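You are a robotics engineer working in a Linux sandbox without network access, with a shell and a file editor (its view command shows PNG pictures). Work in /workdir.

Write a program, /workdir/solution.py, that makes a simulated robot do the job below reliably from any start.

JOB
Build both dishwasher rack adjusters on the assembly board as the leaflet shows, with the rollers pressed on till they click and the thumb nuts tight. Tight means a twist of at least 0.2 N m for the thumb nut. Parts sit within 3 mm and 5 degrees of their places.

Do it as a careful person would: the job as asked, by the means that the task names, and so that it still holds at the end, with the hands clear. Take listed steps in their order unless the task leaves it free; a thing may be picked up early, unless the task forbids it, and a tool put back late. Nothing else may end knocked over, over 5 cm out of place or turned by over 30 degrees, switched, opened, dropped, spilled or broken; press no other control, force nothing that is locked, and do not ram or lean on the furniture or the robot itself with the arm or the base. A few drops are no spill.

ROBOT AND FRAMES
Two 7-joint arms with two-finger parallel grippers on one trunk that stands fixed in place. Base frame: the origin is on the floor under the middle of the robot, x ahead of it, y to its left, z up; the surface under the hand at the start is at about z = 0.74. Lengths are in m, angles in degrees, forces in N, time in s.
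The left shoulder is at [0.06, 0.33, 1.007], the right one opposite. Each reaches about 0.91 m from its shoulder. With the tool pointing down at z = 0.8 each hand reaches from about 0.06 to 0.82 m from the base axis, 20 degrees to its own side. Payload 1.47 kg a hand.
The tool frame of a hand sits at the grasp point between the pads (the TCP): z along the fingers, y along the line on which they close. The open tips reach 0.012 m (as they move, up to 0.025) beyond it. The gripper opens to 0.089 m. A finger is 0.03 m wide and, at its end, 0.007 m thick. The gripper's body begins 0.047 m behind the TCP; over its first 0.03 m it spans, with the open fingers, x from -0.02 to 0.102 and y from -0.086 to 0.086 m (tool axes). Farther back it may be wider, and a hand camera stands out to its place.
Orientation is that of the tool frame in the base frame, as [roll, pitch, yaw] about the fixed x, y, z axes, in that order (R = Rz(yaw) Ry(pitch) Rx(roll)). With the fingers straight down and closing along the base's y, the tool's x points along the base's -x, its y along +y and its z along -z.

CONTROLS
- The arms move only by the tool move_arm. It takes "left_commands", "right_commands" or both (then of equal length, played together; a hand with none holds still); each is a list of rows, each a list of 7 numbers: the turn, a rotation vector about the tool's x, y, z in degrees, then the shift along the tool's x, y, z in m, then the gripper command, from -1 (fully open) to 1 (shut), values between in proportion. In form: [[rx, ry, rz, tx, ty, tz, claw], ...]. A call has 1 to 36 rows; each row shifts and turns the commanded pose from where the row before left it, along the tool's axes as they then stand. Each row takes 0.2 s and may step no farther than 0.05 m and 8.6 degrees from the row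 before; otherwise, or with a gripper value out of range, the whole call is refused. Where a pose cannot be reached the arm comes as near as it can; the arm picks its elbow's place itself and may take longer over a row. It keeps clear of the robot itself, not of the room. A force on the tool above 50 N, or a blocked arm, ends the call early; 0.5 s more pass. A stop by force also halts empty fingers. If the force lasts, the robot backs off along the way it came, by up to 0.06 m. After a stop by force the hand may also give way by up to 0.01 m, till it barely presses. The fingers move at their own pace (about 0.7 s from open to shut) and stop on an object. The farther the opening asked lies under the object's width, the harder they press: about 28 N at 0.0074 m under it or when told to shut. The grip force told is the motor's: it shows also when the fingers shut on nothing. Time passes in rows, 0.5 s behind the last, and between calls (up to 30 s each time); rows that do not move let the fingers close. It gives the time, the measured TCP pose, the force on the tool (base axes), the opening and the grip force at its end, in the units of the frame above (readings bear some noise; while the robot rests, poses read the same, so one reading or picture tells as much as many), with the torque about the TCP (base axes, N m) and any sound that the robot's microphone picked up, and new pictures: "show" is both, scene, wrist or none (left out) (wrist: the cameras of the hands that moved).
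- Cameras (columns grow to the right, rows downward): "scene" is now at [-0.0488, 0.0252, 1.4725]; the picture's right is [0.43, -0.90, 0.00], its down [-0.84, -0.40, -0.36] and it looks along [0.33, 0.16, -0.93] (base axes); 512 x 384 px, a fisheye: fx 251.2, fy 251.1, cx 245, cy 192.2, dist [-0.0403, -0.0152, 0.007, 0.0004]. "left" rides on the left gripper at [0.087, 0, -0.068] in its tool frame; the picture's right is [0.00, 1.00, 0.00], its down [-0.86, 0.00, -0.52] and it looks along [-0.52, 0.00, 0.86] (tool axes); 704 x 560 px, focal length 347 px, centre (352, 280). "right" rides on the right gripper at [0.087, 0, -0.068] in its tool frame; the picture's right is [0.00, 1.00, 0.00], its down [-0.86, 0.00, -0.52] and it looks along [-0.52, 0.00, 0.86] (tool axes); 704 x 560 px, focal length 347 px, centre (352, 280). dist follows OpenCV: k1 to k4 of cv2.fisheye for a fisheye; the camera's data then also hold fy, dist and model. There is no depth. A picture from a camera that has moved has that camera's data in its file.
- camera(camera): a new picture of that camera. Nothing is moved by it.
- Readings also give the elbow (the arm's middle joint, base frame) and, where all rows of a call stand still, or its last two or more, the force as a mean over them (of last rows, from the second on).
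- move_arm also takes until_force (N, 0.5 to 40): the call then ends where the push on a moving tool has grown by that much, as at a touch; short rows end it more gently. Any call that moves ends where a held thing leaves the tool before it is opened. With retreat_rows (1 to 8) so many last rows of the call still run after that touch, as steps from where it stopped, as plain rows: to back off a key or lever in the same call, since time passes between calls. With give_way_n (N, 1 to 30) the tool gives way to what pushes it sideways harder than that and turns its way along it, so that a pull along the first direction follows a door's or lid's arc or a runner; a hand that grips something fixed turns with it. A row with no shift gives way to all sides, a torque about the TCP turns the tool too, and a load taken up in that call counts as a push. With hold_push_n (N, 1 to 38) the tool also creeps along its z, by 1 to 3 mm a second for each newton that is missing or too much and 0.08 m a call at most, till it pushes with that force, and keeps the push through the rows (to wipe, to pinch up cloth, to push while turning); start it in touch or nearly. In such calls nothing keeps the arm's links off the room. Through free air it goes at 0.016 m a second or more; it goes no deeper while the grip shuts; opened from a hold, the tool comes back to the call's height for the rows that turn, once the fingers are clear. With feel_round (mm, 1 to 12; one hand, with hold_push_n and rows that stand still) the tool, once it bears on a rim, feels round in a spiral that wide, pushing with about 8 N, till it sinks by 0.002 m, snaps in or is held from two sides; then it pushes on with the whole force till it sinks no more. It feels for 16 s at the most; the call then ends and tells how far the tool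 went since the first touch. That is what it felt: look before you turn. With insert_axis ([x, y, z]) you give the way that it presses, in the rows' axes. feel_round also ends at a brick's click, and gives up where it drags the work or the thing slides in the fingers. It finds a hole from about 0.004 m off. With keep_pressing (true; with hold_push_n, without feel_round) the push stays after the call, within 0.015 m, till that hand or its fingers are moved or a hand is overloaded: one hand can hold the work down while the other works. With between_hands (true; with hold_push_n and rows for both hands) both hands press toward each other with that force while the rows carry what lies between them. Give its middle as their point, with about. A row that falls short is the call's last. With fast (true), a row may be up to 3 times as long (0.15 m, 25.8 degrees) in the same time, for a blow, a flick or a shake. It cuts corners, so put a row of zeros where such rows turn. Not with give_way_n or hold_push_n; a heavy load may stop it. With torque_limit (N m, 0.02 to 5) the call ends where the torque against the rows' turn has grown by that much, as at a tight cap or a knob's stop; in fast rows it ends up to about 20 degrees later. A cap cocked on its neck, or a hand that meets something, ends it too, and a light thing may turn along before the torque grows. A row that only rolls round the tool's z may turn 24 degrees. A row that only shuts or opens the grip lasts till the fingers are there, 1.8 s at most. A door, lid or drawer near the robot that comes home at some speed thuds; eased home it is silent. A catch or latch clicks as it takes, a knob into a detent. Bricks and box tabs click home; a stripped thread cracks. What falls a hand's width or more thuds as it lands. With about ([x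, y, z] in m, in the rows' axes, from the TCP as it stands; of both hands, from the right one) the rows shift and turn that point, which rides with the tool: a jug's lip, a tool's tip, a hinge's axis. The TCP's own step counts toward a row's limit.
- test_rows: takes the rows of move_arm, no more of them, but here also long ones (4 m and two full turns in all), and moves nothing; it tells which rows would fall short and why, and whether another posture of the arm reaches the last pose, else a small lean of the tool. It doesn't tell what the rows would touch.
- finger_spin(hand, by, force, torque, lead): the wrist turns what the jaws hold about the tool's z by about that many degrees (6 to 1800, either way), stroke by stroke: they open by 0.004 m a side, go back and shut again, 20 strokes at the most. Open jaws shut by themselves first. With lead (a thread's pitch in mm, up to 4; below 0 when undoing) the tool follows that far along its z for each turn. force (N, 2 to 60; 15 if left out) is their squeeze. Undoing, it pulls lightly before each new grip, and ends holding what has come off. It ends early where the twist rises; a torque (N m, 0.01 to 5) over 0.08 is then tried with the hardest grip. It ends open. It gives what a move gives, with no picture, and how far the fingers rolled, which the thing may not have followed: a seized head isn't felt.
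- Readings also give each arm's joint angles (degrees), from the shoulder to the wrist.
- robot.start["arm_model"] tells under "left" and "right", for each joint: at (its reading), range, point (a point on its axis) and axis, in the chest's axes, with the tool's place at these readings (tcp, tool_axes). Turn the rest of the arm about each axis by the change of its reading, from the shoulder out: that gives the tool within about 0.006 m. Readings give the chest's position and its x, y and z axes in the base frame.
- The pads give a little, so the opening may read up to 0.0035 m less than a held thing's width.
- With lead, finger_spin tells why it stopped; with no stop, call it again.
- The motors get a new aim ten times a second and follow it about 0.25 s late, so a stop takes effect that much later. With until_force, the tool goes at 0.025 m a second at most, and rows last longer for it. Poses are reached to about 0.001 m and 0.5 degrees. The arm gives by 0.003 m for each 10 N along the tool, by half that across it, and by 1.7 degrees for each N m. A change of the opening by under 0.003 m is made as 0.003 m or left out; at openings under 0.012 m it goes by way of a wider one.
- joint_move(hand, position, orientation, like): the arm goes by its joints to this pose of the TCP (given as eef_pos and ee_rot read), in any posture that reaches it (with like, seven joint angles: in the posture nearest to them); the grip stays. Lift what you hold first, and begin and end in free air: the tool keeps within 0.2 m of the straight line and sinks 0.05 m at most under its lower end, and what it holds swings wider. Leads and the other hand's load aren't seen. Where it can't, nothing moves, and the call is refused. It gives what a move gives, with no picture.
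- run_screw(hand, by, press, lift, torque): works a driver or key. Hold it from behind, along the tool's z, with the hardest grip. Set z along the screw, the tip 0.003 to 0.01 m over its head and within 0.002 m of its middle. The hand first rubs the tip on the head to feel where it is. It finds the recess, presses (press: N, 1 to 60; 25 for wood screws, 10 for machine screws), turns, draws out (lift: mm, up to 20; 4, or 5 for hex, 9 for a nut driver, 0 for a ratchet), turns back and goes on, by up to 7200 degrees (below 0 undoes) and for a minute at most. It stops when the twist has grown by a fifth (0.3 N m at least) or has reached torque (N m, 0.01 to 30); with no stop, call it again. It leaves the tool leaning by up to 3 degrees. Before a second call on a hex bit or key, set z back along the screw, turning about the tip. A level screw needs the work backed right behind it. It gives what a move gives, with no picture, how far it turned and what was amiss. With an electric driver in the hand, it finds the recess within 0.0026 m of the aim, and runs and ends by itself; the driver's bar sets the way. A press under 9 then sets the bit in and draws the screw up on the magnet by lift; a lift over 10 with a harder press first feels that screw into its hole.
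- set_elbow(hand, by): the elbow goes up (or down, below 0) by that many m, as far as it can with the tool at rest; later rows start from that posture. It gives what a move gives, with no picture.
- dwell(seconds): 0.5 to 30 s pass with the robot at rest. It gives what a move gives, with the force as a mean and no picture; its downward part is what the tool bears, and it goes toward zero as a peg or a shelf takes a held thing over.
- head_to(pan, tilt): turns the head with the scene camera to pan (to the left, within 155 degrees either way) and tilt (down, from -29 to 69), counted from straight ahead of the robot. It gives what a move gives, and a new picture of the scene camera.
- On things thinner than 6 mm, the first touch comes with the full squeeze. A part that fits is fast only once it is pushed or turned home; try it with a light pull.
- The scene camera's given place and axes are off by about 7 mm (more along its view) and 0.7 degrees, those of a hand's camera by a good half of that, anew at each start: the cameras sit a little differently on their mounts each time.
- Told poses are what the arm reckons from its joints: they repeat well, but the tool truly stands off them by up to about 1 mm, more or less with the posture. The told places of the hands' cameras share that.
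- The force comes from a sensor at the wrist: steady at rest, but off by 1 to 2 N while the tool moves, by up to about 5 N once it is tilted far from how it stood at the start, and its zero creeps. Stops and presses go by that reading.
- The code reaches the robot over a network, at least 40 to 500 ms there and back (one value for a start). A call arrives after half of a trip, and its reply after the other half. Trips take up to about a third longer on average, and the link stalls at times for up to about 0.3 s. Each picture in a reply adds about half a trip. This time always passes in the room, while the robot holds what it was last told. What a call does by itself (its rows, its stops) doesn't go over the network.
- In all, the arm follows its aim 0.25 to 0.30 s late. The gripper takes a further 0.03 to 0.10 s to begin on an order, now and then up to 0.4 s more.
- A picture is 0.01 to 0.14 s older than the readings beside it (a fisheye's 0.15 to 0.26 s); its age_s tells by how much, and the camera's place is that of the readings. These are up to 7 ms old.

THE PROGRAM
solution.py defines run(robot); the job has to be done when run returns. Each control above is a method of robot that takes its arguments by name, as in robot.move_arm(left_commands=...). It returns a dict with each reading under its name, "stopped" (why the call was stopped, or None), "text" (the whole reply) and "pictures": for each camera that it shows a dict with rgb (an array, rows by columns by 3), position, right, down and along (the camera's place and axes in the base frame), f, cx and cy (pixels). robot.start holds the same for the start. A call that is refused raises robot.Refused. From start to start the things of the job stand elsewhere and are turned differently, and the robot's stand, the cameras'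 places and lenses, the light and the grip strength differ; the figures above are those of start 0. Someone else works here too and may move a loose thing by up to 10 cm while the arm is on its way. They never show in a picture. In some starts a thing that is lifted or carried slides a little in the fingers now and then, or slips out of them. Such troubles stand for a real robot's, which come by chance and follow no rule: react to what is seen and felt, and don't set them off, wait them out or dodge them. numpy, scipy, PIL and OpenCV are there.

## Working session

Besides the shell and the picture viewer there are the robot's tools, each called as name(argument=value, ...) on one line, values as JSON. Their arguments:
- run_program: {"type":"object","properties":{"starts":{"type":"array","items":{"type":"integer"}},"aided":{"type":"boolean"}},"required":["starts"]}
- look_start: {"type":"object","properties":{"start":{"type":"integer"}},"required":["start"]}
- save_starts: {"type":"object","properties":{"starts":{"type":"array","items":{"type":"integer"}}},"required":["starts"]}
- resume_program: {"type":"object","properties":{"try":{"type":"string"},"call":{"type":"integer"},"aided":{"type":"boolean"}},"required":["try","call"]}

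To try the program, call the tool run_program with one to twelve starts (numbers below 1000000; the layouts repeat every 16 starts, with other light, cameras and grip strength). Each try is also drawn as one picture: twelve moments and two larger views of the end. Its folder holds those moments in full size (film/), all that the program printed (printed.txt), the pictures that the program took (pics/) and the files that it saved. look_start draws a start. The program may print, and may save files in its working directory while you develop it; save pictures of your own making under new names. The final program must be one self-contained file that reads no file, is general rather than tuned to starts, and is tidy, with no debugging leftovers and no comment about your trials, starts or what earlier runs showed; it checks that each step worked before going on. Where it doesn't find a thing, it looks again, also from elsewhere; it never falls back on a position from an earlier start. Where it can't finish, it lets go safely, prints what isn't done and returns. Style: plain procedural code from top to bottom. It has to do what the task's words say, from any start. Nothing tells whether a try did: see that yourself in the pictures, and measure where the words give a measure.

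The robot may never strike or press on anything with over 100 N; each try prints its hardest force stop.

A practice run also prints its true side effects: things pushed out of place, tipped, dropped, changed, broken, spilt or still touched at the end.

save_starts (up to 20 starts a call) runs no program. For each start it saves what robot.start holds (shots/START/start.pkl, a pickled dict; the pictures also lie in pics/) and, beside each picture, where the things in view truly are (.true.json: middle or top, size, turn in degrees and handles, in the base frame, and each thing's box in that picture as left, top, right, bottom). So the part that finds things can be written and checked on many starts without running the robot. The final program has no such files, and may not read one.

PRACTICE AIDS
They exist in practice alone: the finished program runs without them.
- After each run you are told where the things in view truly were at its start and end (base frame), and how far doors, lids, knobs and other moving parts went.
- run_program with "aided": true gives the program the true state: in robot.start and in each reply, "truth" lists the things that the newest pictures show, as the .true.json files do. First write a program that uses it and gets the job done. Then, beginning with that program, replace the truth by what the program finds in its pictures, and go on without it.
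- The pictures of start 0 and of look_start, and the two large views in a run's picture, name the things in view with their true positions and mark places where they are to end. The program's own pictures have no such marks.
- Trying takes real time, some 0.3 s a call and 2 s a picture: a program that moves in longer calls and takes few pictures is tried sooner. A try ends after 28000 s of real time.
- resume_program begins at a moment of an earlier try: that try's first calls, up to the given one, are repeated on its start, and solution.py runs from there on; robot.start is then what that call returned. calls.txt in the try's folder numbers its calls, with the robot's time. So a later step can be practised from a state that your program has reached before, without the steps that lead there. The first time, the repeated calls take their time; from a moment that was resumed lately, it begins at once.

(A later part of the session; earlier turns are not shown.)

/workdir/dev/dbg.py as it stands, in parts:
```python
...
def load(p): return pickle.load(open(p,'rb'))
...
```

run_program(starts=[1016,1017,1018,1019])

```text
start 1016: the program ran to its end; ended at 1199 s after 681 calls; force stops 0; side effects: none; picture: runs/034_start1016/film.png
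truly, at the start (base frame, m): assembly board middle [0.692, 0.085, 0.755], turned -90.0 degrees; adjuster carrier middle [0.745, 0.404, 0.762], turned -90.0 degrees; toothed slider middle [0.705, 0.48, 0.751], turned -90.0 degrees; ratchet pawl middle [0.728, 0.324, 0.751], turned -90.0 degrees; button spring middle [0.674, 0.321, 0.749], turned -90.0 degrees; adjuster button middle [0.626, 0.321, 0.752], turned -90.0 degrees; adjuster cover middle [0.591, 0.417, 0.752], turned -90.0 degrees; adjuster carrier middle [0.736, -0.225, 0.762], turned -90.0 degrees; toothed slider middle [0.696, -0.149, 0.751], turned -90.0 degrees; ratchet pawl middle [0.72, -0.306, 0.751], turned -90.0 degrees; button spring middle [0.666, -0.309, 0.749], turned -90.0 degrees; adjuster button middle [0.618, -0.309, 0.752], turned -90.0 degrees; adjuster cover middle [0.582, -0.213, 0.752], turned -90.0 degrees; rail roller middle [0.625, 0.485, 0.752], turned -90.0 degrees; thumb nut middle [0.579, 0.315, 0.756], turned -90.0 degrees; rail roller middle [0.56, 0.485, 0.752], turned -90.0 degrees
truly, at the end (base frame, m): assembly board middle [0.689, 0.085, 0.755], turned -91.0 degrees; adjuster carrier middle [0.691, 0.163, 0.778], turned -91.0 degrees; adjuster button middle [0.655, 0.151, 0.784], turned -92.0 degrees; adjuster cover middle [0.675, 0.163, 0.788], turned -91.0 degrees; adjuster carrier middle [0.689, 0.007, 0.778], turned -91.0 degrees; adjuster cover middle [0.672, 0.008, 0.788], turned -91.0 degrees; rail roller middle [0.743, 0.212, 0.774], turned -121.0 degrees; thumb nut middle [0.715, 0.149, 0.796], turned -125.0 degrees; rail roller middle [0.74, 0.112, 0.774], turned -63.0 degrees; thumb nut middle [0.63, 0.151, 0.796], turned -126.0 degrees; rail roller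 middle [0.741, 0.056, 0.774], turned -46.0 degrees; teal parts tray middle [0.666, -0.225, 0.747], turned -90.0 degrees; green parts tray middle [0.675, 0.405, 0.747], turned -90.0 degrees; red tea towel middle [0.685, -0.443, 0.76], its own corners [[0.568, -0.448, 0.741], [0.66, -0.482, 0.741], [0.814, -0.391, 0.741], [0.721, -0.473, 0.774]], 17% lying open; green glass cloth middle [0.653, 0.637, 0.764], its own corners [[0.697, 0.681, 0.743], [0.663, 0.576, 0.741], [0.71, 0.593, 0.773], [0.626, 0.748, 0.741]], 20% lying open
A nut of the left adjuster is tightened to 0.26 N m.
A nut of the left adjuster is tightened to 0.26 N m.
A nut of the right adjuster is tightened to 0.32 N m.
A nut of the right adjuster is tightened to 0.29 N m.
Both adjusters are built.

start 1017: the program ran to its end; ended at 1200 s after 695 calls; force stops 0; side effects: none; picture: runs/034_start1017/film.png
truly, at the start (base frame, m): assembly board middle [0.692, 0.014, 0.755], turned -90.0 degrees; adjuster carrier middle [0.736, 0.324, 0.762], turned -90.0 degrees; toothed slider middle [0.696, 0.4, 0.751], turned -90.0 degrees; ratchet pawl middle [0.72, 0.243, 0.751], turned -90.0 degrees; button spring middle [0.666, 0.24, 0.749], turned -90.0 degrees; adjuster button middle [0.618, 0.24, 0.752], turned -90.0 degrees; adjuster cover middle [0.582, 0.336, 0.752], turned -90.0 degrees; adjuster carrier middle [0.736, -0.296, 0.762], turned -90.0 degrees; toothed slider middle [0.696, -0.22, 0.751], turned -90.0 degrees; ratchet pawl middle [0.72, -0.376, 0.751], turned -90.0 degrees; button spring middle [0.666, -0.38, 0.749], turned -90.0 degrees; adjuster button middle [0.618, -0.38, 0.752], turned -90.0 degrees; adjuster cover middle [0.582, -0.284, 0.752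], turned -90.0 degrees; rail roller middle [0.616, 0.404, 0.752], turned -90.0 degrees; thumb nut middle [0.571, 0.234, 0.756], turned -90.0 degrees; rail roller middle [0.551, 0.404, 0.752], turned -90.0 degrees
truly, at the end (base frame, m): assembly board middle [0.688, 0.015, 0.755], turned -90.0 degrees; adjuster carrier middle [0.688, 0.093, 0.778], turned -90.0 degrees; adjuster button middle [0.652, 0.081, 0.784], turned -93.0 degrees; adjuster cover middle [0.672, 0.094, 0.788], turned -90.0 degrees; adjuster carrier middle [0.687, -0.063, 0.778], turned -90.0 degrees; button spring middle [0.651, -0.076, 0.77], turned -78.0 degrees; adjuster button middle [0.651, -0.076, 0.784], turned -86.0 degrees; adjuster cover middle [0.671, -0.063, 0.788], turned -90.0 degrees; rail roller middle [0.739, 0.143, 0.774], turned -120.0 degrees; thumb nut middle [0.713, 0.079, 0.796], turned -124.0 degrees; rail roller middle [0.739, 0.043, 0.774], turned -81.0 degrees; thumb nut middle [0.628, 0.08, 0.796], turned -126.0 degrees; rail roller middle [0.738, -0.113, 0.774], turned -61.0 degrees; rail roller middle [0.738, -0.013, 0.774], turned -49.0 degrees; thumb nut middle [0.627, -0.077, 0.796], turned 57.0 degrees; teal parts tray middle [0.666, -0.296, 0.747], turned -90.0 degrees
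A nut of the left adjuster is tightened to 0.28 N m.
A nut of the left adjuster is tightened to 0.28 N m.
A nut of the right adjuster is tightened to 0.37 N m.
A nut of the right adjuster is tightened to 0.32 N m.
Both adjusters are built.

start 1018: the program ran to its end; ended at 1551 s after 885 calls; force stops 0; side effects: none; picture: runs/034_start1018/film.png
truly, at the start (base frame, m): assembly board middle [0.692, 0.156, 0.755], turned -90.0 degrees; adjuster carrier middle [0.743, 0.47, 0.762], turned -92.0 degrees; toothed slider middle [0.705, 0.547, 0.751], turned -92.0 degrees; ratchet pawl middle [0.724, 0.39, 0.751], turned -92.0 degrees; button spring middle [0.67, 0.388, 0.749], turned -92.0 degrees; adjuster button middle [0.622, 0.39, 0.752], turned -92.0 degrees; adjuster cover middle [0.589, 0.487, 0.752], turned -92.0 degrees; adjuster carrier middle [0.736, -0.154, 0.762], turned -90.0 degrees; toothed slider middle [0.696, -0.078, 0.751], turned -90.0 degrees; ratchet pawl middle [0.72, -0.235, 0.751], turned -90.0 degrees; button spring middle [0.666, -0.238, 0.749], turned -90.0 degrees; adjuster button middle [0.618, -0.238, 0.752], turned -90.0 degrees; adjuster cover middle [0.582, -0.142, 0.752], turned -90.0 degrees; rail roller middle [0.626, 0.554, 0.752], turned -92.0 degrees; thumb nut middle [0.575, 0.386, 0.756], turned -92.0 degrees; rail roller middle [0.561, 0.556, 0.752], turned -92.0 degrees
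truly, at the end (base frame, m): assembly board middle [0.684, 0.157, 0.755], turned -88.0 degrees; adjuster carrier middle [0.682, 0.235, 0.778], turned -88.0 degrees; adjuster button middle [0.646, 0.221, 0.784], turned -91.0 degrees; adjuster cover middle [0.666, 0.234, 0.788], turned -89.0 degrees; adjuster carrier middle [0.686, 0.079, 0.778], turned -88.0 degrees; button spring middle [0.651, 0.065, 0.77], turned -76.0 degrees; adjuster cover middle [0.669, 0.079, 0.788], turned -88.0 degrees; rail roller middle [0.731, 0.286, 0.774], turned -121.0 degrees; thumb nut middle [0.707, 0.221, 0.796], turned -136.0 degrees; rail roller middle [0.734, 0.186, 0.774], turned -61.0 degrees; thumb nut middle [0.622, 0.219, 0.796], turned -124.0 degrees; rail roller middle [0.739, 0.031, 0.774], turned 152.0 degrees; rail roller middle [0.735, 0.131, 0.774], turned -57.0 degrees; teal parts tray middle [0.666, -0.154, 0.747], turned -90.0 degrees; green parts tray middle [0.673, 0.472, 0.747], turned -92.0 degrees; red tea towel middle [0.685, -0.372, 0.76], its own corners [[0.568, -0.377, 0.741], [0.66, -0.412, 0.741], [0.814, -0.321, 0.741], [0.721, -0.402, 0.774]], 17% lying open
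A nut of the left adjuster is tightened to 0.30 N m.
A nut of the left adjuster is tightened to 0.28 N m.
A nut of the right adjuster is tightened to 0.26 N m.
A nut of the right adjuster is tightened to 0.27 N m.
Both adjusters are built.

start 1019: the program ran to its end; ended at 1212 s after 687 calls; force stops 0; side effects: none; picture: runs/034_start1019/film.png
truly, at the start (base frame, m): assembly board middle [0.692, -0.057, 0.755], turned -90.0 degrees; adjuster carrier middle [0.736, 0.253, 0.762], turned -90.0 degrees; toothed slider middle [0.696, 0.329, 0.751], turned -90.0 degrees; ratchet pawl middle [0.72, 0.172, 0.751], turned -90.0 degrees; button spring middle [0.666, 0.169, 0.749], turned -90.0 degrees; adjuster button middle [0.618, 0.169, 0.752], turned -90.0 degrees; adjuster cover middle [0.582, 0.265, 0.752], turned -90.0 degrees; adjuster carrier middle [0.736, -0.366, 0.762], turned -90.0 degrees; toothed slider middle [0.696, -0.291, 0.751], turned -90.0 degrees; ratchet pawl middle [0.72, -0.447, 0.751], turned -90.0 degrees; button spring middle [0.664, -0.472, 0.749], turned -89.0 degrees; adjuster button middle [0.618, -0.45, 0.752], turned -90.0 degrees; adjuster cover middle [0.582, -0.354, 0.752], turned -90.0 degrees; rail roller middle [0.616, 0.333, 0.752], turned -90.0 degrees; thumb nut middle [0.571, 0.163, 0.756], turned -90.0 degrees; rail roller middle [0.551, 0.333, 0.752], turned -90.0 degrees
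truly, at the end (base frame, m): assembly board middle [0.691, -0.056, 0.755], turned -91.0 degrees; adjuster carrier middle [0.693, 0.022, 0.778], turned -90.0 degrees; adjuster button middle [0.657, 0.009, 0.784], turned -87.0 degrees; adjuster cover middle [0.677, 0.021, 0.788], turned -90.0 degrees; adjuster carrier middle [0.691, -0.134, 0.778], turned -91.0 degrees; button spring middle [0.654, -0.147, 0.77], turned -156.0 degrees; adjuster cover middle [0.675, -0.133, 0.788], turned -92.0 degrees; rail roller middle [0.744, 0.072, 0.774], turned -120.0 degrees; thumb nut middle [0.718, 0.008, 0.796], turned -148.0 degrees; rail roller middle [0.744, -0.028, 0.774], turned -130.0 degrees; thumb nut middle [0.633, 0.008, 0.796], turned -123.0 degrees; rail roller middle [0.743, -0.085, 0.774], turned -102.0 degrees; rail roller middle [0.74, -0.185, 0.774], turned -62.0 degrees; teal parts tray middle [0.666, -0.366, 0.747], turned -90.0 degrees; green parts tray middle [0.666, 0.253, 0.747], turned -90.0 degrees; red tea towel middle [0.685, -0.584, 0.76], its own corners [[0.568, -0.589, 0.741], [0.66, -0.624, 0.741], [0.814, -0.533, 0.741], [0.721, -0.614, 0.774]], 17% lying open
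A nut of the left adjuster is tightened to 0.28 N m.
A nut of the left adjuster is tightened to 0.24 N m.
A nut of the right adjuster is tightened to 0.25 N m.
A nut of the right adjuster is tightened to 0.28 N m.
Both adjusters are built.
```

```bash
cd /workdir; cat runs/034_start1018/pics/008_right.json | head -c 700; echo; ls runs/034_start1018/pics | grep -v json | tr '\n' ' ' | head -c 600; echo; grep -n "^def " solution.py | awk -F'def ' '{print $2}' | cut -d'(' -f1 | tr '\n' ' '; echo; sed -n 1605,1747p solution.py
```

```text
{"position": [0.6527, -0.3305, 1.0121], "right": [-0.0006, -1.0, -0.0011], "down": [-0.9321, 0.0002, 0.3621], "along": [-0.3621, 0.0012, -0.9321], "f": 346.9, "cx": 352.0, "cy": 280.0, "age_s": 0.114}
000_left.png 000_right.png 000_scene.png 004_left.png 008_right.png 010_left.png 014_right.png 020_left.png 022_left.png 026_left.png 029_left.png 031_left.png 035_left.png 038_left.png 041_left.png 045_right.png 049_right.png 052_right.png 055_right.png 058_right.png 062_right.png 065_right.png 068_right.png 072_left.png 078_left.png 086_left.png 089_left.png 094_left.png 097_left.png 117_left.png 119_left.png 124_left.png 127_left.png 131_left.png 136_left.png 141_left.png 148_left.png 151_right.png 157_right.png 161_right.png 171_right.png 174_left.png 180_left.png 184_left.png 196_left.png
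frame flat inverse carry shifted raised turned turn_of wrap yaw_of levelled lean_of apart block circle drum stroke depth_outside build joined pin tip_depth fingers project on_level sample hidden visible_edges edge_strength match_edges fit best_fit tool_pose spare_reach within_reach take_readings between mismatch move rest set_opening circles aim_for note_offset steer aloft arrived travel rest_pose take_posture go_home told_camera look viewpoint colour_mask silhouette finger_mask edge_maps slide_over shown_share blobs over overlap spot find_slab look_at find_board calibrate find_tray ground shapes_of note_parts survey standing obstacles columns finger_points clearance pinch_pose holds_on yaw_of_tool reach_cost rate_stance plan_grasp lower lift let_go close_on empty holds fetch haul patches close_up any_pose bore_shows right_side_up examine hunt heading plan_pinch plan_release lay_down relay make_room seat_at outline_of note_board find_station regain_station in_hand work_in bring seat_error within glance inspect on_seat touching unhook_pawl straighten_pawl check_seat press_roller nut_hold stroke_range swing twist_on tighten homeward screw_down square_up withdraw set_up missing restock fasten install steps run 


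def square_up(robot, hand, seat):
    """Tightening turns the carrier as far as its pins let it; this draws it back into its outline by a nut."""
    arm = ARMS[hand]
    for _ in range(3):
        swing(robot, hand, arm["station"] @ seat, 10, 0)
        note_offset(hand, 0.5)
        find_station(look(robot, hand), hand)
        nut, goal = arm["station"] @ seat, outline_of(hand) @ seat
        if apart(nut, goal) < 1.2 * MM:
            return
        move(robot, hand, [aim_for(hand, nut_hold(nut, 0, 10))], still=1)
        set_opening(robot, hand, 0.0)
        move(robot, hand, [aim_for(hand, nut_hold(goal, 0, 10))], step=MM, still=2)
        steer(robot, hand, nut_hold(goal, 0, 10))
        set_opening(robot, hand, NUT_FREE)
        arm["station"] = outline_of(hand)


# ---------------------------------------------------------------- the job

def withdraw(robot, hand):
    """Takes the hand clear; what it still holds is set down first."""
    arm = ARMS[hand]
    if arm["claw"] == 1 and not empty(hand):
        lower(robot, hand, raised(arm["aim"], WORLD["desk"] - arm["aim"][2, 3]), step=0.004)
        let_go(robot, hand, arm["opening"] + 0.008)
    if apart(arm["aim"], rest_pose(hand)) > 0.01:
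        travel(robot, hand, rest_pose(hand))


def set_up(robot):
    """Takes both arms to their working posture and finds the board, the trays and the parts."""
    WORLD.update(desk=0.74, middle=0.0, heard="")
    for hand in HANDS:
        ARMS[hand] = {"claw": -1.0, "correction": np.eye(4), "offset": np.eye(4), "built": [], "loose": [],
                      "needed": [kind for kind, seats in SEATS.items() for _ in seats]}
    take_readings(robot.start)
    for hand, arm in ARMS.items():
        arm["aim"] = arm["pose"]
    for hand, arm in ARMS.items():
        take_posture(robot, hand)
        rest(robot, hand, 4)
        arm["mount"] = inverse(arm["pose"]) @ told_camera(robot.camera(camera=hand)["pictures"][hand])
    board = find_board(robot)
    WORLD["middle"] = board[1, 3]
    withdraw(robot, "right")
    for hand, arm in ARMS.items():
        calibrate(robot, hand, board)
        arm["station"], arm["home"] = outline_of(hand), arm["board"]
        find_tray(robot, hand)
        survey(robot, hand)
        travel(robot, hand, rest_pose(hand))


def missing(hand, kind):
    arm = ARMS[hand]
    return [other for other, _ in arm["loose"]].count(kind) < arm["needed"].count(kind)


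def restock(robot, hand, kind, seat):
    """Finds a missing part and rights it till it lies ready to be taken; tells whether it is on its seat instead."""
    arm, failed = ARMS[hand], []
    for _ in range(12):
        if apart(arm["last"], arm["station"] @ seat) < 0.04 and on_seat(robot, hand, kind, seat):
            return True
        part = hunt(robot, hand, kind, arm["last"])
        if part is None:
            find_tray(robot, hand)
            survey(robot, hand)
            break
        level = flat(*part[:2, 3], ground(hand, part[:3, 3]), 0 if kind in ROUND else yaw_of(part))
        if (lean_of(part) < (15 if kind in ROUND else 5) and abs(part[2, 3] - level[2, 3]) < 0.003
                and not plan_grasp(hand, kind, level, arm["station"] @ seat)["cramped"]):
            arm["loose"].append((kind, level))
            break
        if plan_pinch(hand, kind, part, failed)[0] > CRAMPED:
            make_room(robot, hand, kind, part)
        relay(robot, hand, kind, part, failed)
    return False


def fasten(robot, hand, kind, seat):
    """Finishes a part that has been let go on its seat; tells whether it is then as it should be."""
    if kind == "nut":
        return screw_down(robot, hand, seat)
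    lift(robot, hand, 0.035)
    return press_roller(robot, hand, seat) if kind == "roller" else check_seat(robot, hand, kind, seat)


def install(robot, hand, kind, seat):
    """Fits one part, trying again from wherever it has got to when a step doesn't work."""
    arm = ARMS[hand]
    arm["last"], WORLD["heard"] = arm["tray"], ""
    for attempt in range(10):
        placed = missing(hand, kind) and restock(robot, hand, kind, seat)
        if placed:
            place = arm["station"] @ seat
            above = raised(plan_grasp(hand, kind, place, place)["place"], 0.02)
            travel(robot, hand, above, NUT_FREE)
            steer(robot, hand, above)
        else:
            plan = fetch(robot, hand, kind, seat)
            placed = plan and bring(robot, hand, kind, plan, seat, wary=attempt % 4 < 3)
        if placed and fasten(robot, hand, kind, seat):
            break
    else:
        raise RuntimeError("the %s of the %s adjuster doesn't go in" % (kind, hand))
    arm["built"].append((kind, seat))
    arm["needed"].remove(kind)
    if not arm["needed"]:
        square_up(robot, hand, seat)
    if kind == "nut":
        go_home(robot, hand)


def steps():
    """The leaflet's steps in their order, as (hand, kind, seat)."""
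    order = [(hand, kind) for kind in ("carrier", "roller") for hand in HANDS]
    order += [("left", kind) for kind in ("slider", "spring", "pawl", "button", "cover", "nut")]
    order += [("right", kind) for kind in ("slider", "pawl", "spring", "button", "cover", "nut")]
    return [(hand, kind, seat) for hand, kind in order for seat in SEATS[kind]]


def run(robot):
    to_do = steps()
    try:
        set_up(robot)
        while to_do:
            hand, kind, seat = to_do[0]
            withdraw(robot, "left" if hand == "right" else "right")
            install(robot, hand, kind, seat)
            to_do.pop(0)
        print("Both adjusters are built.")
    except Exception as trouble:
        print("Stopped:", trouble)
        print("Not done:", ", ".join("%s %s" % step[:2] for step in to_do))
    for hand in HANDS:
        try:
            withdraw(robot, hand)
        except (RuntimeError, robot.Refused) as trouble:
            print("The %s hand is not back at rest: %s" % (hand, trouble))
```

View /workdir/runs/034_start1018/film.png

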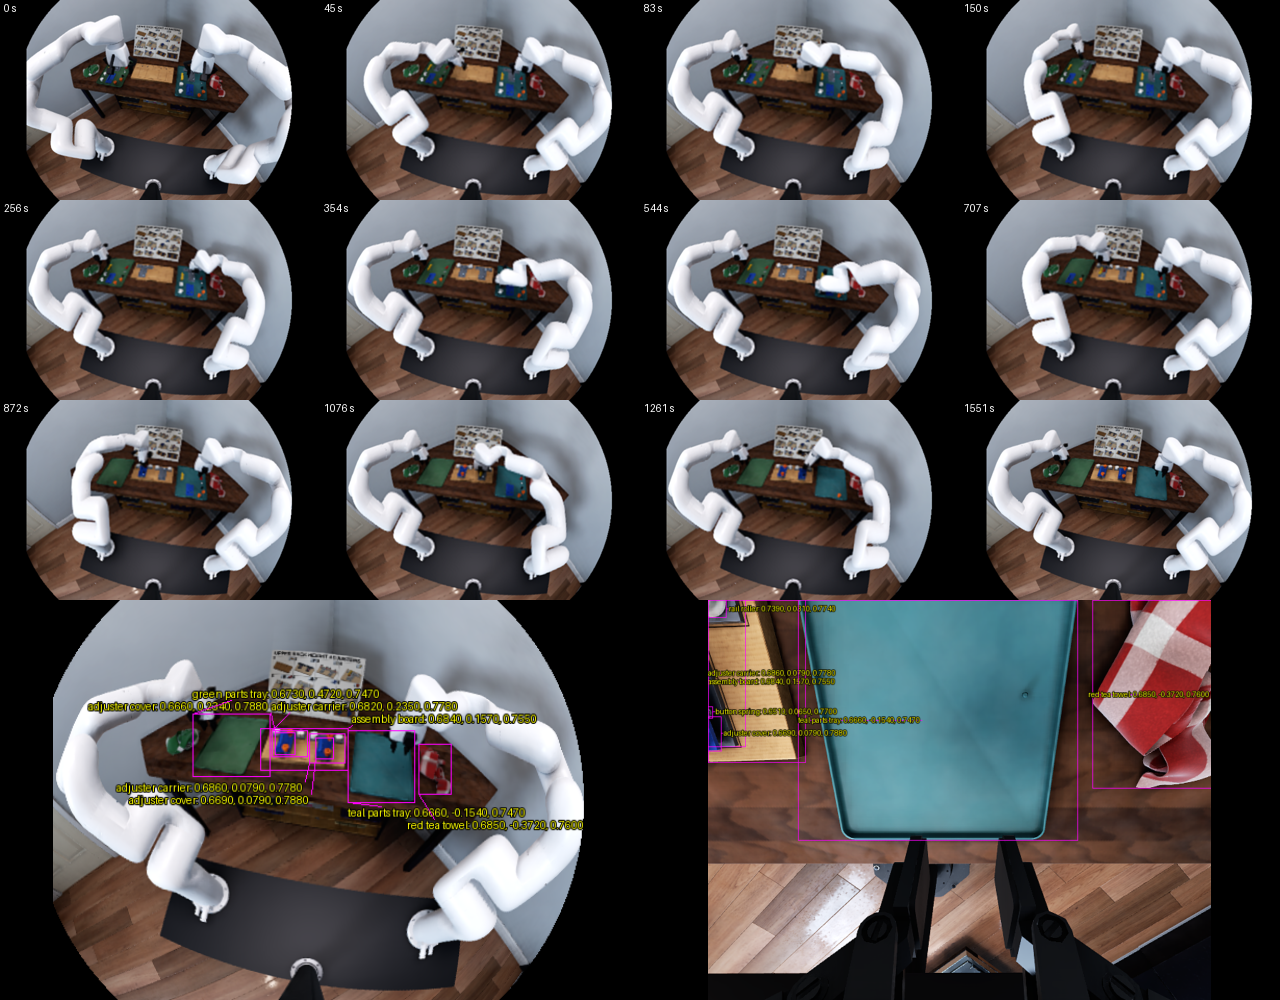

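```bash
cd /workdir; cat > dev/sheet_range.py <<'E'
import sys,glob,os
from PIL import Image,ImageDraw
d,a,b,out=sys.argv[1],int(sys.argv[2]),int(sys.argv[3]),sys.argv[4]
cols=int(sys.argv[5]) if len(sys.argv)>5 else 8
fs=[f for f in sorted(glob.glob(d+'/pics/*.png')) if a<=int(os.path.basename(f).split('_')[0])<=b]
w=1920//cols;h=w*560//704
S=Image.new('RGB',(w*cols,h*((len(fs)+cols-1)//cols)))
for i,f in enumerate(fs):
    im=Image.open(f).convert('RGB').resize((w,h),Image.LANCZOS)
    dr=ImageDraw.Draw(im);dr.rectangle([0,0,70,12],fill=0);dr.text((2,0),os.path.basename(f)[:-4],fill=(255,255,0))
    S.paste(im,(w*(i%cols),h*(i//cols)))
S.save(out);print(len(fs))
E
cat > dev/extra.py <<'E'
import sys,glob,os,json,difflib,numpy as np
def seq(d):
    out=[]
    for f in sorted(glob.glob(d+'/pics/*.json')):
        n,h=os.path.basename(f)[:-5].split('_')[:2]
        if int(n)==0: continue
        j=json.load(open(f)); out.append((int(n),h,np.array(j['position']),np.array(j['along'])))
    return out
for d in sys.argv[1:]:
    s=seq(d)
    mid=np.mean([s[0][2][1],s[1][2][1]])
    # group consecutive pictures by hand
    groups=[]
    for n,h,p,a in s:
        if groups and groups[-1][0]==h: groups[-1][1].append(n)
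        else: groups.append((h,[n]))
    print(os.path.basename(d),' '.join('%s%d[%d-%d]'%(h[0],len(g),g[0],g[-1]) for h,g in groups[4:]))
E
python dev/extra.py runs/033_start* runs/034_start*
```

```text
033_start1004 l8[20-44] r8[48-70] l4[74-96] r4[100-117] l6[121-158] r6[176-212] l46[228-497] r47[506-771]
033_start1005 l8[20-41] r8[45-68] l4[72-90] r4[94-112] l6[115-155] r6[167-203] l46[216-482] r45[486-722]
033_start1006 l8[20-41] r8[45-65] l4[69-90] r4[94-116] l10[120-171] r6[184-220] l47[235-504] r44[513-751]
033_start1007 l8[20-43] r8[47-70] l4[74-92] r4[96-115] l6[118-155] r6[168-200] l66[213-581] r55[585-880]
033_start1008 l8[20-43] r8[47-69] l4[73-93] r4[97-117] l6[120-157] r6[170-203] l51[215-503] r44[507-742]
033_start1009 l8[19-39] r8[43-66] l4[70-89] r4[93-118] l7[121-182] r6[194-227] l51[239-521] r45[525-769]
033_start1010 l8[20-40] r8[44-66] l4[70-90] r4[94-112] l6[115-155] r6[171-207] l51[220-501] r46[510-768]
033_start1011 l8[20-41] r8[45-69] l4[73-91] r4[95-113] l6[117-154] r6[166-198] l51[211-495] r52[499-785]
033_start1012 l8[20-41] r13[45-81] l4[85-107] r42[111-254] l6[257-292] r6[314-349] l46[364-625] r49[629-890]
033_start1013 l8[20-43] r8[47-70] l4[74-94] r4[98-117] l6[120-159] r6[176-208] l51[224-506] r47[510-768]
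033_start1014 l8[20-41] r8[45-69] l4[73-92] r4[96-114] l6[117-156] r6[172-207] l50[223-490] r45[494-743]
033_start1015 l8[20-41] r8[45-68] l4[72-92] r4[96-114] l6[117-157] r6[174-206] l43[218-461] r59[466-798]
034_start1016 l8[20-41] r8[45-68] l4[72-90] r4[94-111] l6[115-152] r6[168-208] l46[220-485] r46[489-740]
034_start1017 l8[20-41] r8[45-68] l4[72-92] r4[96-114] l6[117-151] r6[167-204] l49[220-489] r45[493-754]
034_start1018 l8[20-41] r8[45-68] l14[72-148] r4[151-171] l6[174-206] r29[221-365] l44[380-632] r51[636-941]
034_start1019 l8[20-41] r8[45-68] l4[72-91] r4[95-112] l6[116-150] r6[164-196] l52[212-496] r44[501-746]
```

```bash
cd /workdir; python dev/sheet_range.py runs/034_start1018 72 148 dev/s1018a.png 8; python dev/sheet_range.py runs/034_start1018 221 365 dev/s1018b.png 8; python dev/sheet_range.py runs/033_start1012 45 254 dev/s1012.png 10; python dev/sheet_range.py runs/033_start1015 466 798 dev/s1015.png 10; python dev/sheet_range.py runs/033_start1007 213 581 dev/s1007.png 10
python - <<'E'
from PIL import Image
a=Image.open('/workdir/dev/s1018a.png');b=Image.open('/workdir/dev/s1018b.png')
S=Image.new('RGB',(a.width,a.height+b.height));S.paste(a,(0,0));S.paste(b,(0,a.height));S.save('/workdir/dev/s1018.png')
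E
```

```text
14
29
59
59
66
```

View /workdir/dev/s1018.png

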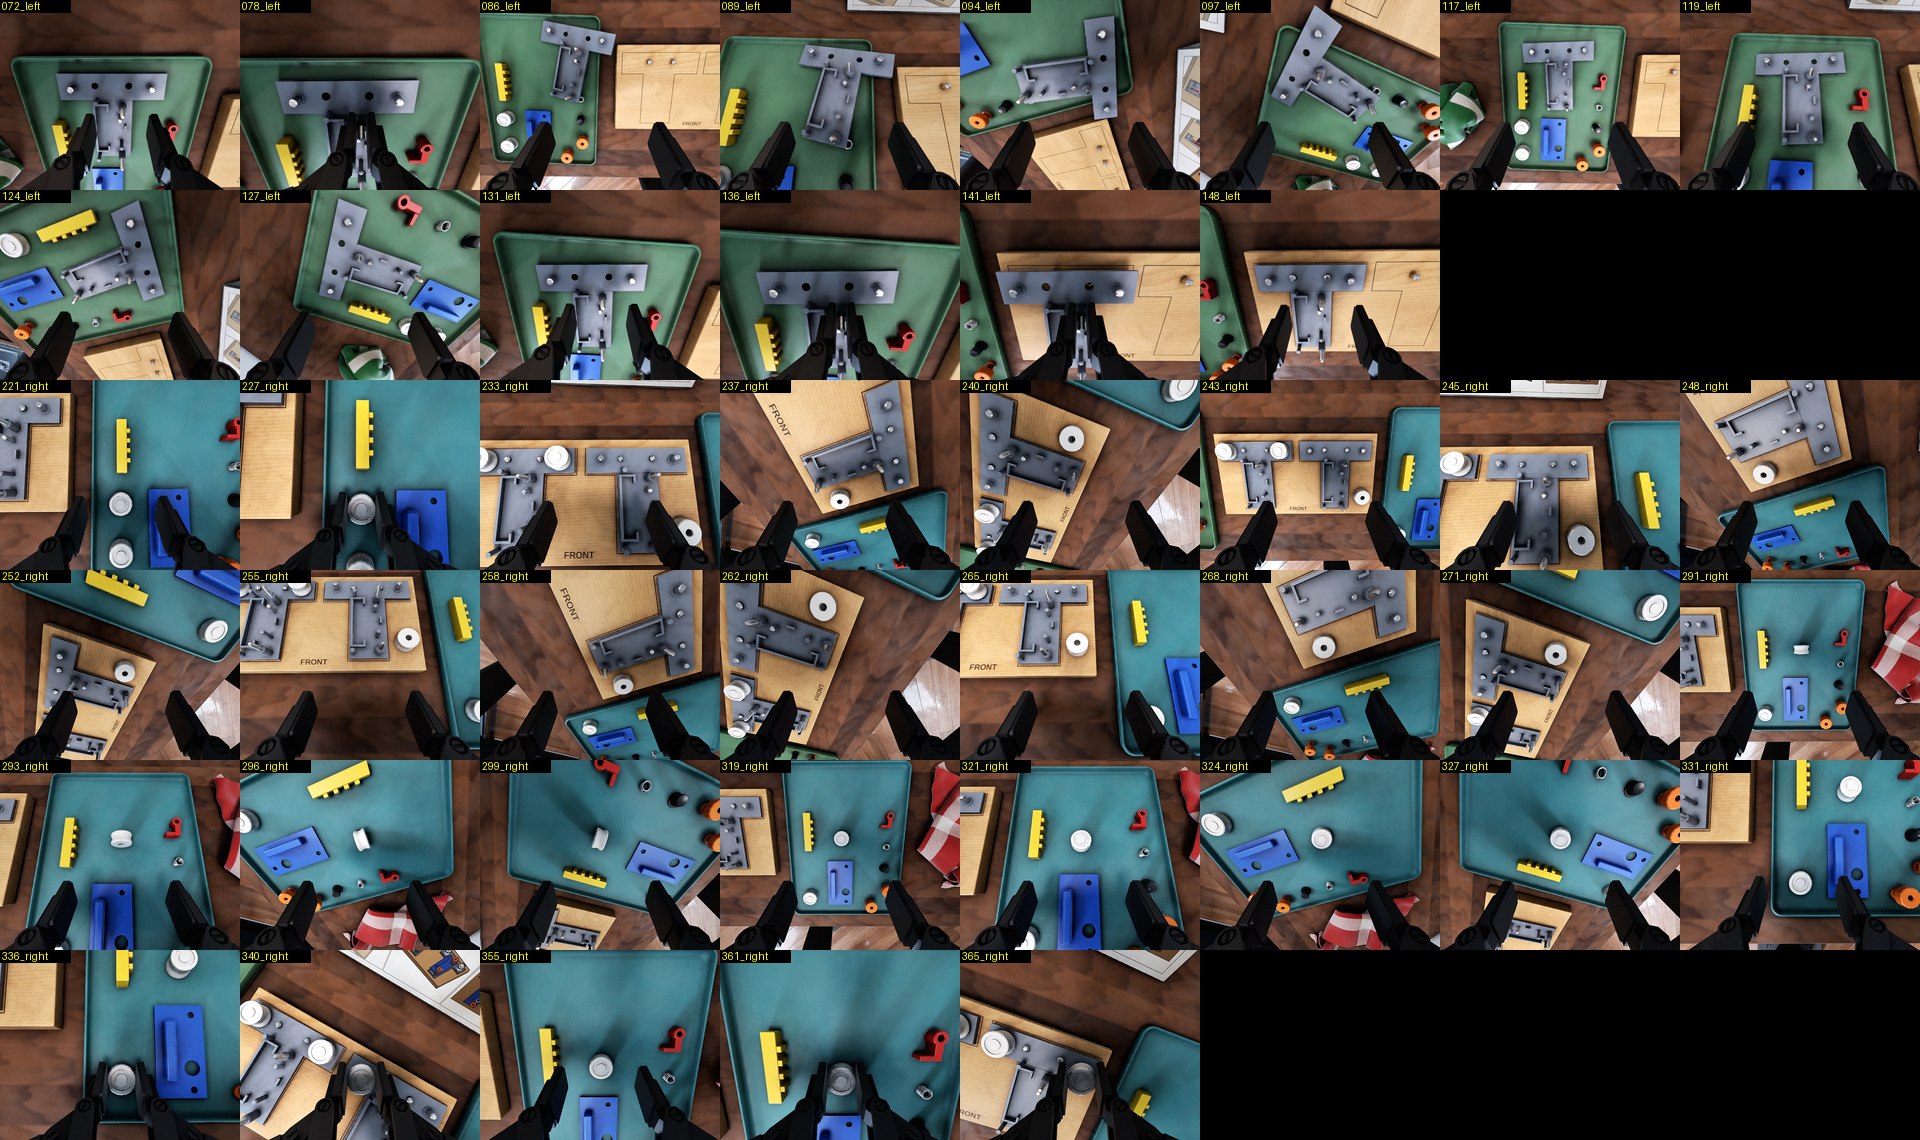

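View /workdir/dev/s1012.png

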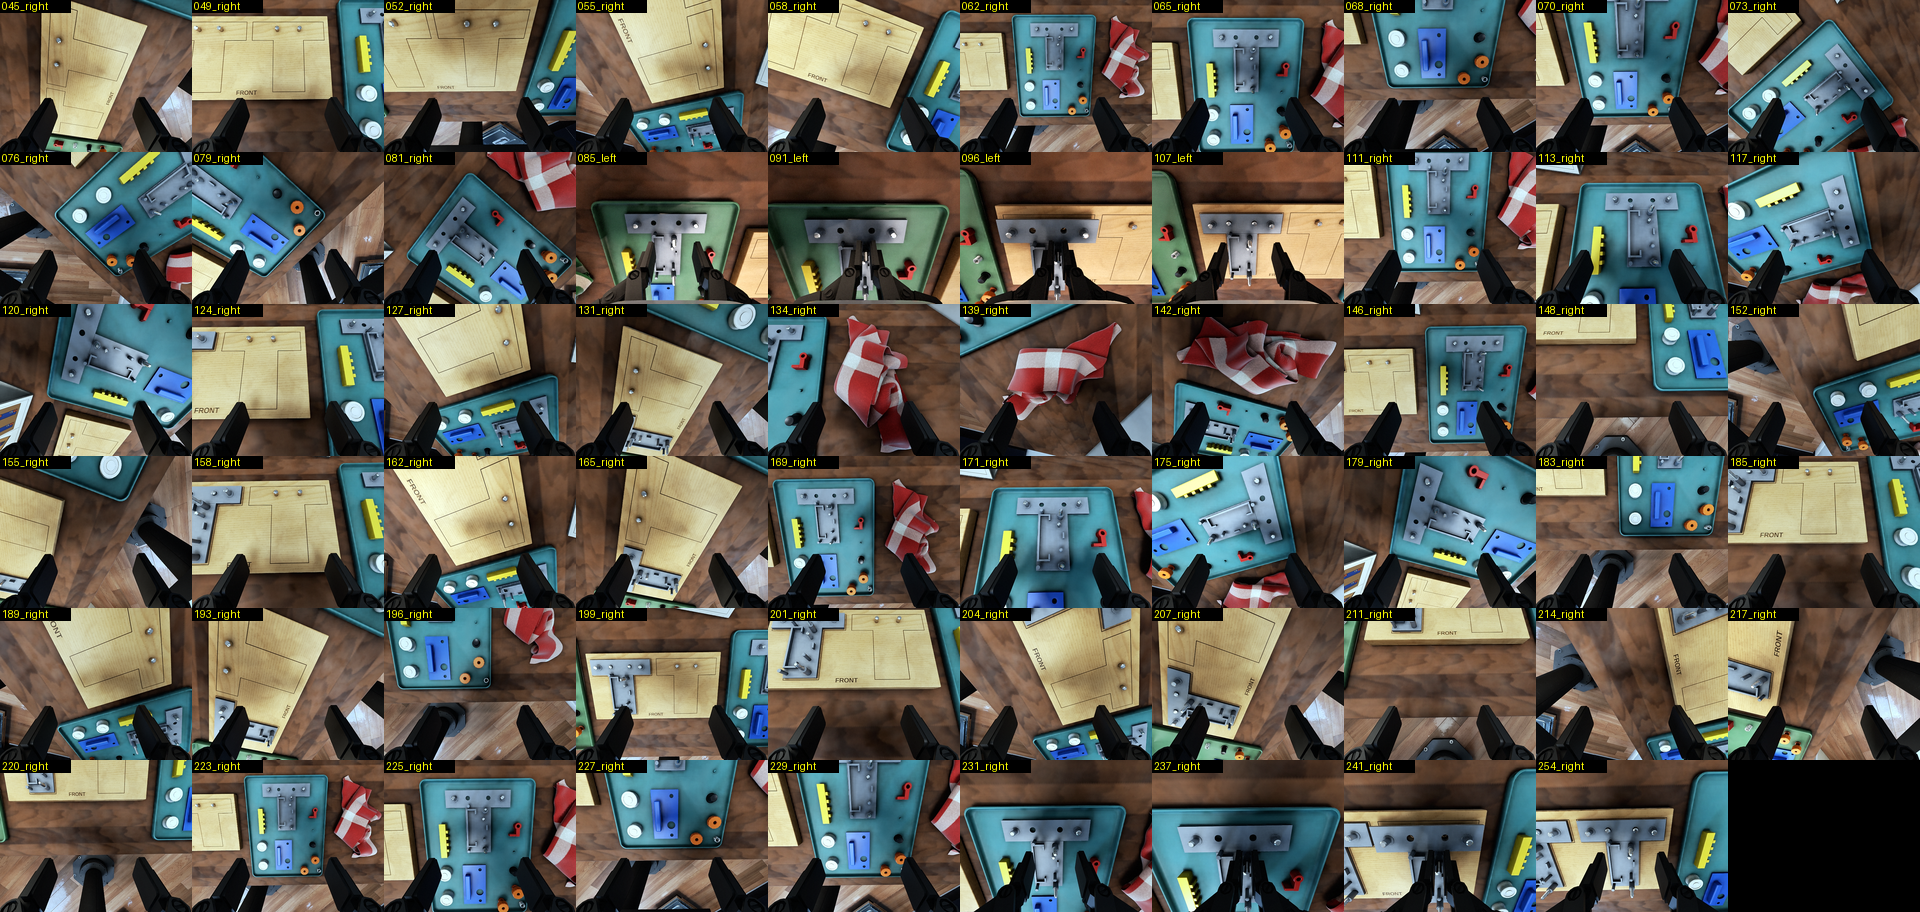

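View /workdir/dev/s1015.png

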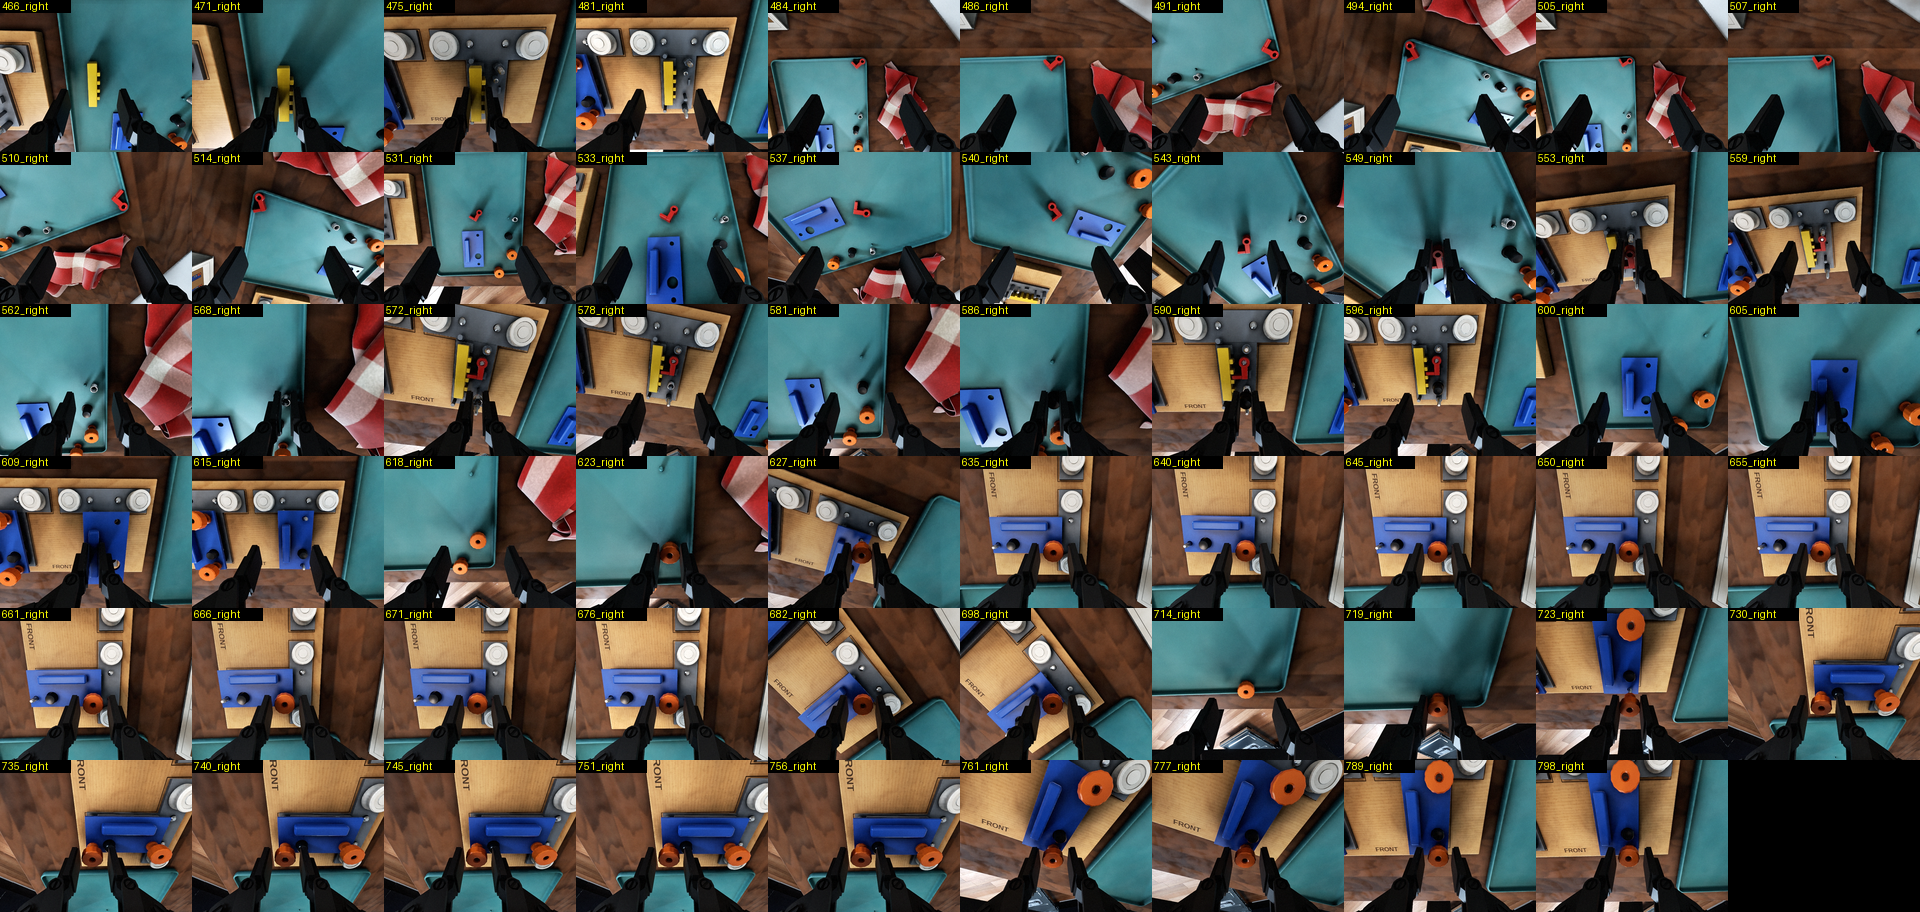

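View /workdir/dev/s1007.png

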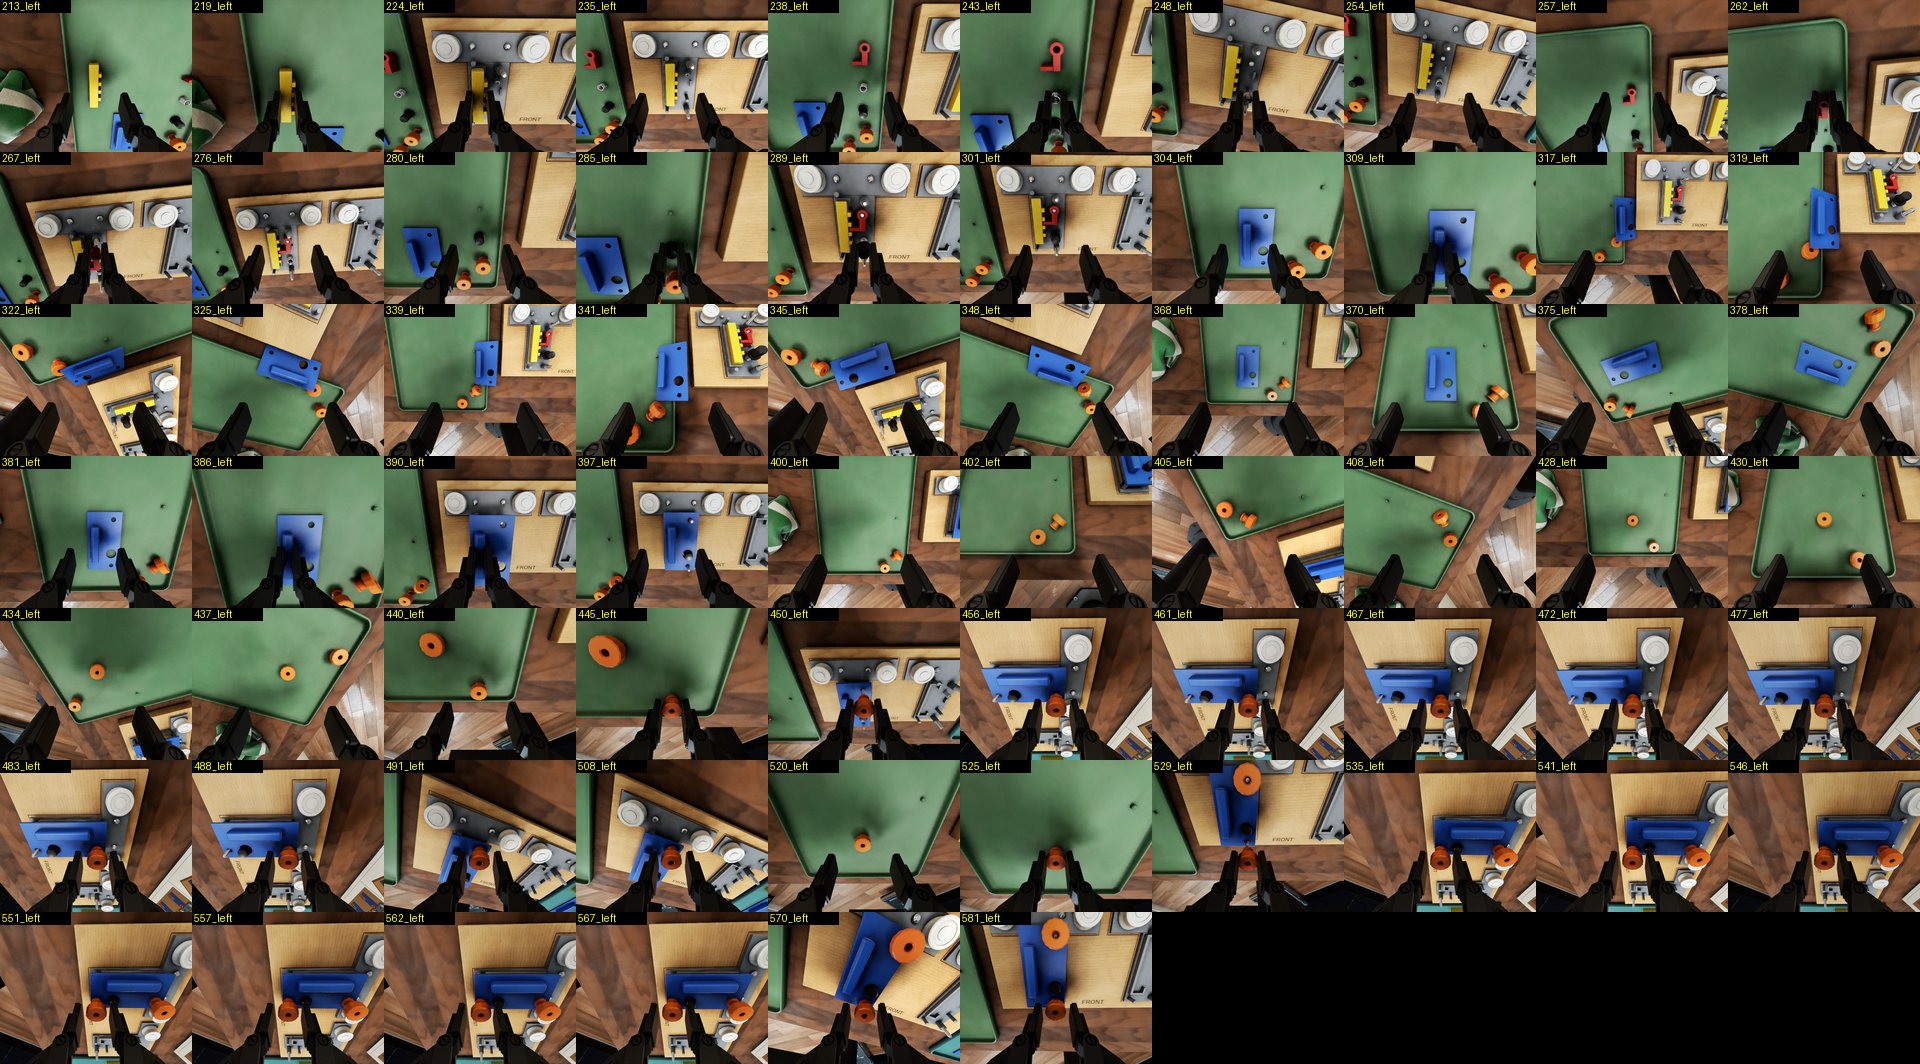

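```bash
cd /workdir; cat > dev/tray_looks.py <<'E'
import sys,glob,os,json,numpy as np
# pictures taken from high up after the set-up mark a search
for d in sorted(glob.glob('runs/03[34]_start*')):
    out=[]
    for f in sorted(glob.glob(d+'/pics/*.json')):
        n,h=os.path.basename(f)[:-5].split('_')[:2]
        j=json.load(open(f))
        if int(n)>71 and j['position'][2]>0.975: out.append('%s%s'%(h[0],n))
    print(os.path.basename(d),' '.join(out))
E
python dev/tray_looks.py
python dev/sheet_range.py runs/033_start1007 585 730 dev/a.png 12; python dev/sheet_range.py runs/033_start1011 499 630 dev/b.png 12; python dev/sheet_range.py runs/033_start1006 120 171 dev/c.png 12; python dev/sheet_range.py runs/033_start1009 121 182 dev/d.png 12;  python dev/sheet_range.py runs/033_start1012 629 745 dev/e.png 12; python dev/sheet_range.py runs/034_start1018 636 775 dev/f.png 12
python - <<'E'
from PIL import Image
ims=[Image.open('/workdir/dev/%s.png'%k) for k in 'abcdef']
S=Image.new('RGB',(1920,sum(i.height+8 for i in ims)),(255,255,255));y=0
for i in ims: S.paste(i,(0,y));y+=i.height+8
S.save('/workdir/dev/rest_sheet.png');print(S.size)
E
```

```text
033_start1004 
033_start1005 
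033_start1006 l147
033_start1007 l317 l339 l368 l400 l428 r703
033_start1008 l281
033_start1009 
033_start1010 l223
033_start1011 l214 r603
033_start1012 r111 r146 r169 r183 r196 r199 r220 r223
033_start1013 
033_start1014 l403
033_start1015 r484 r505 r531
034_start1016 
034_start1017 l223
034_start1018 l086 l117 r243 r291 r319
034_start1019 l215
30
26
10
7
24
23
(1920, 1572)
```

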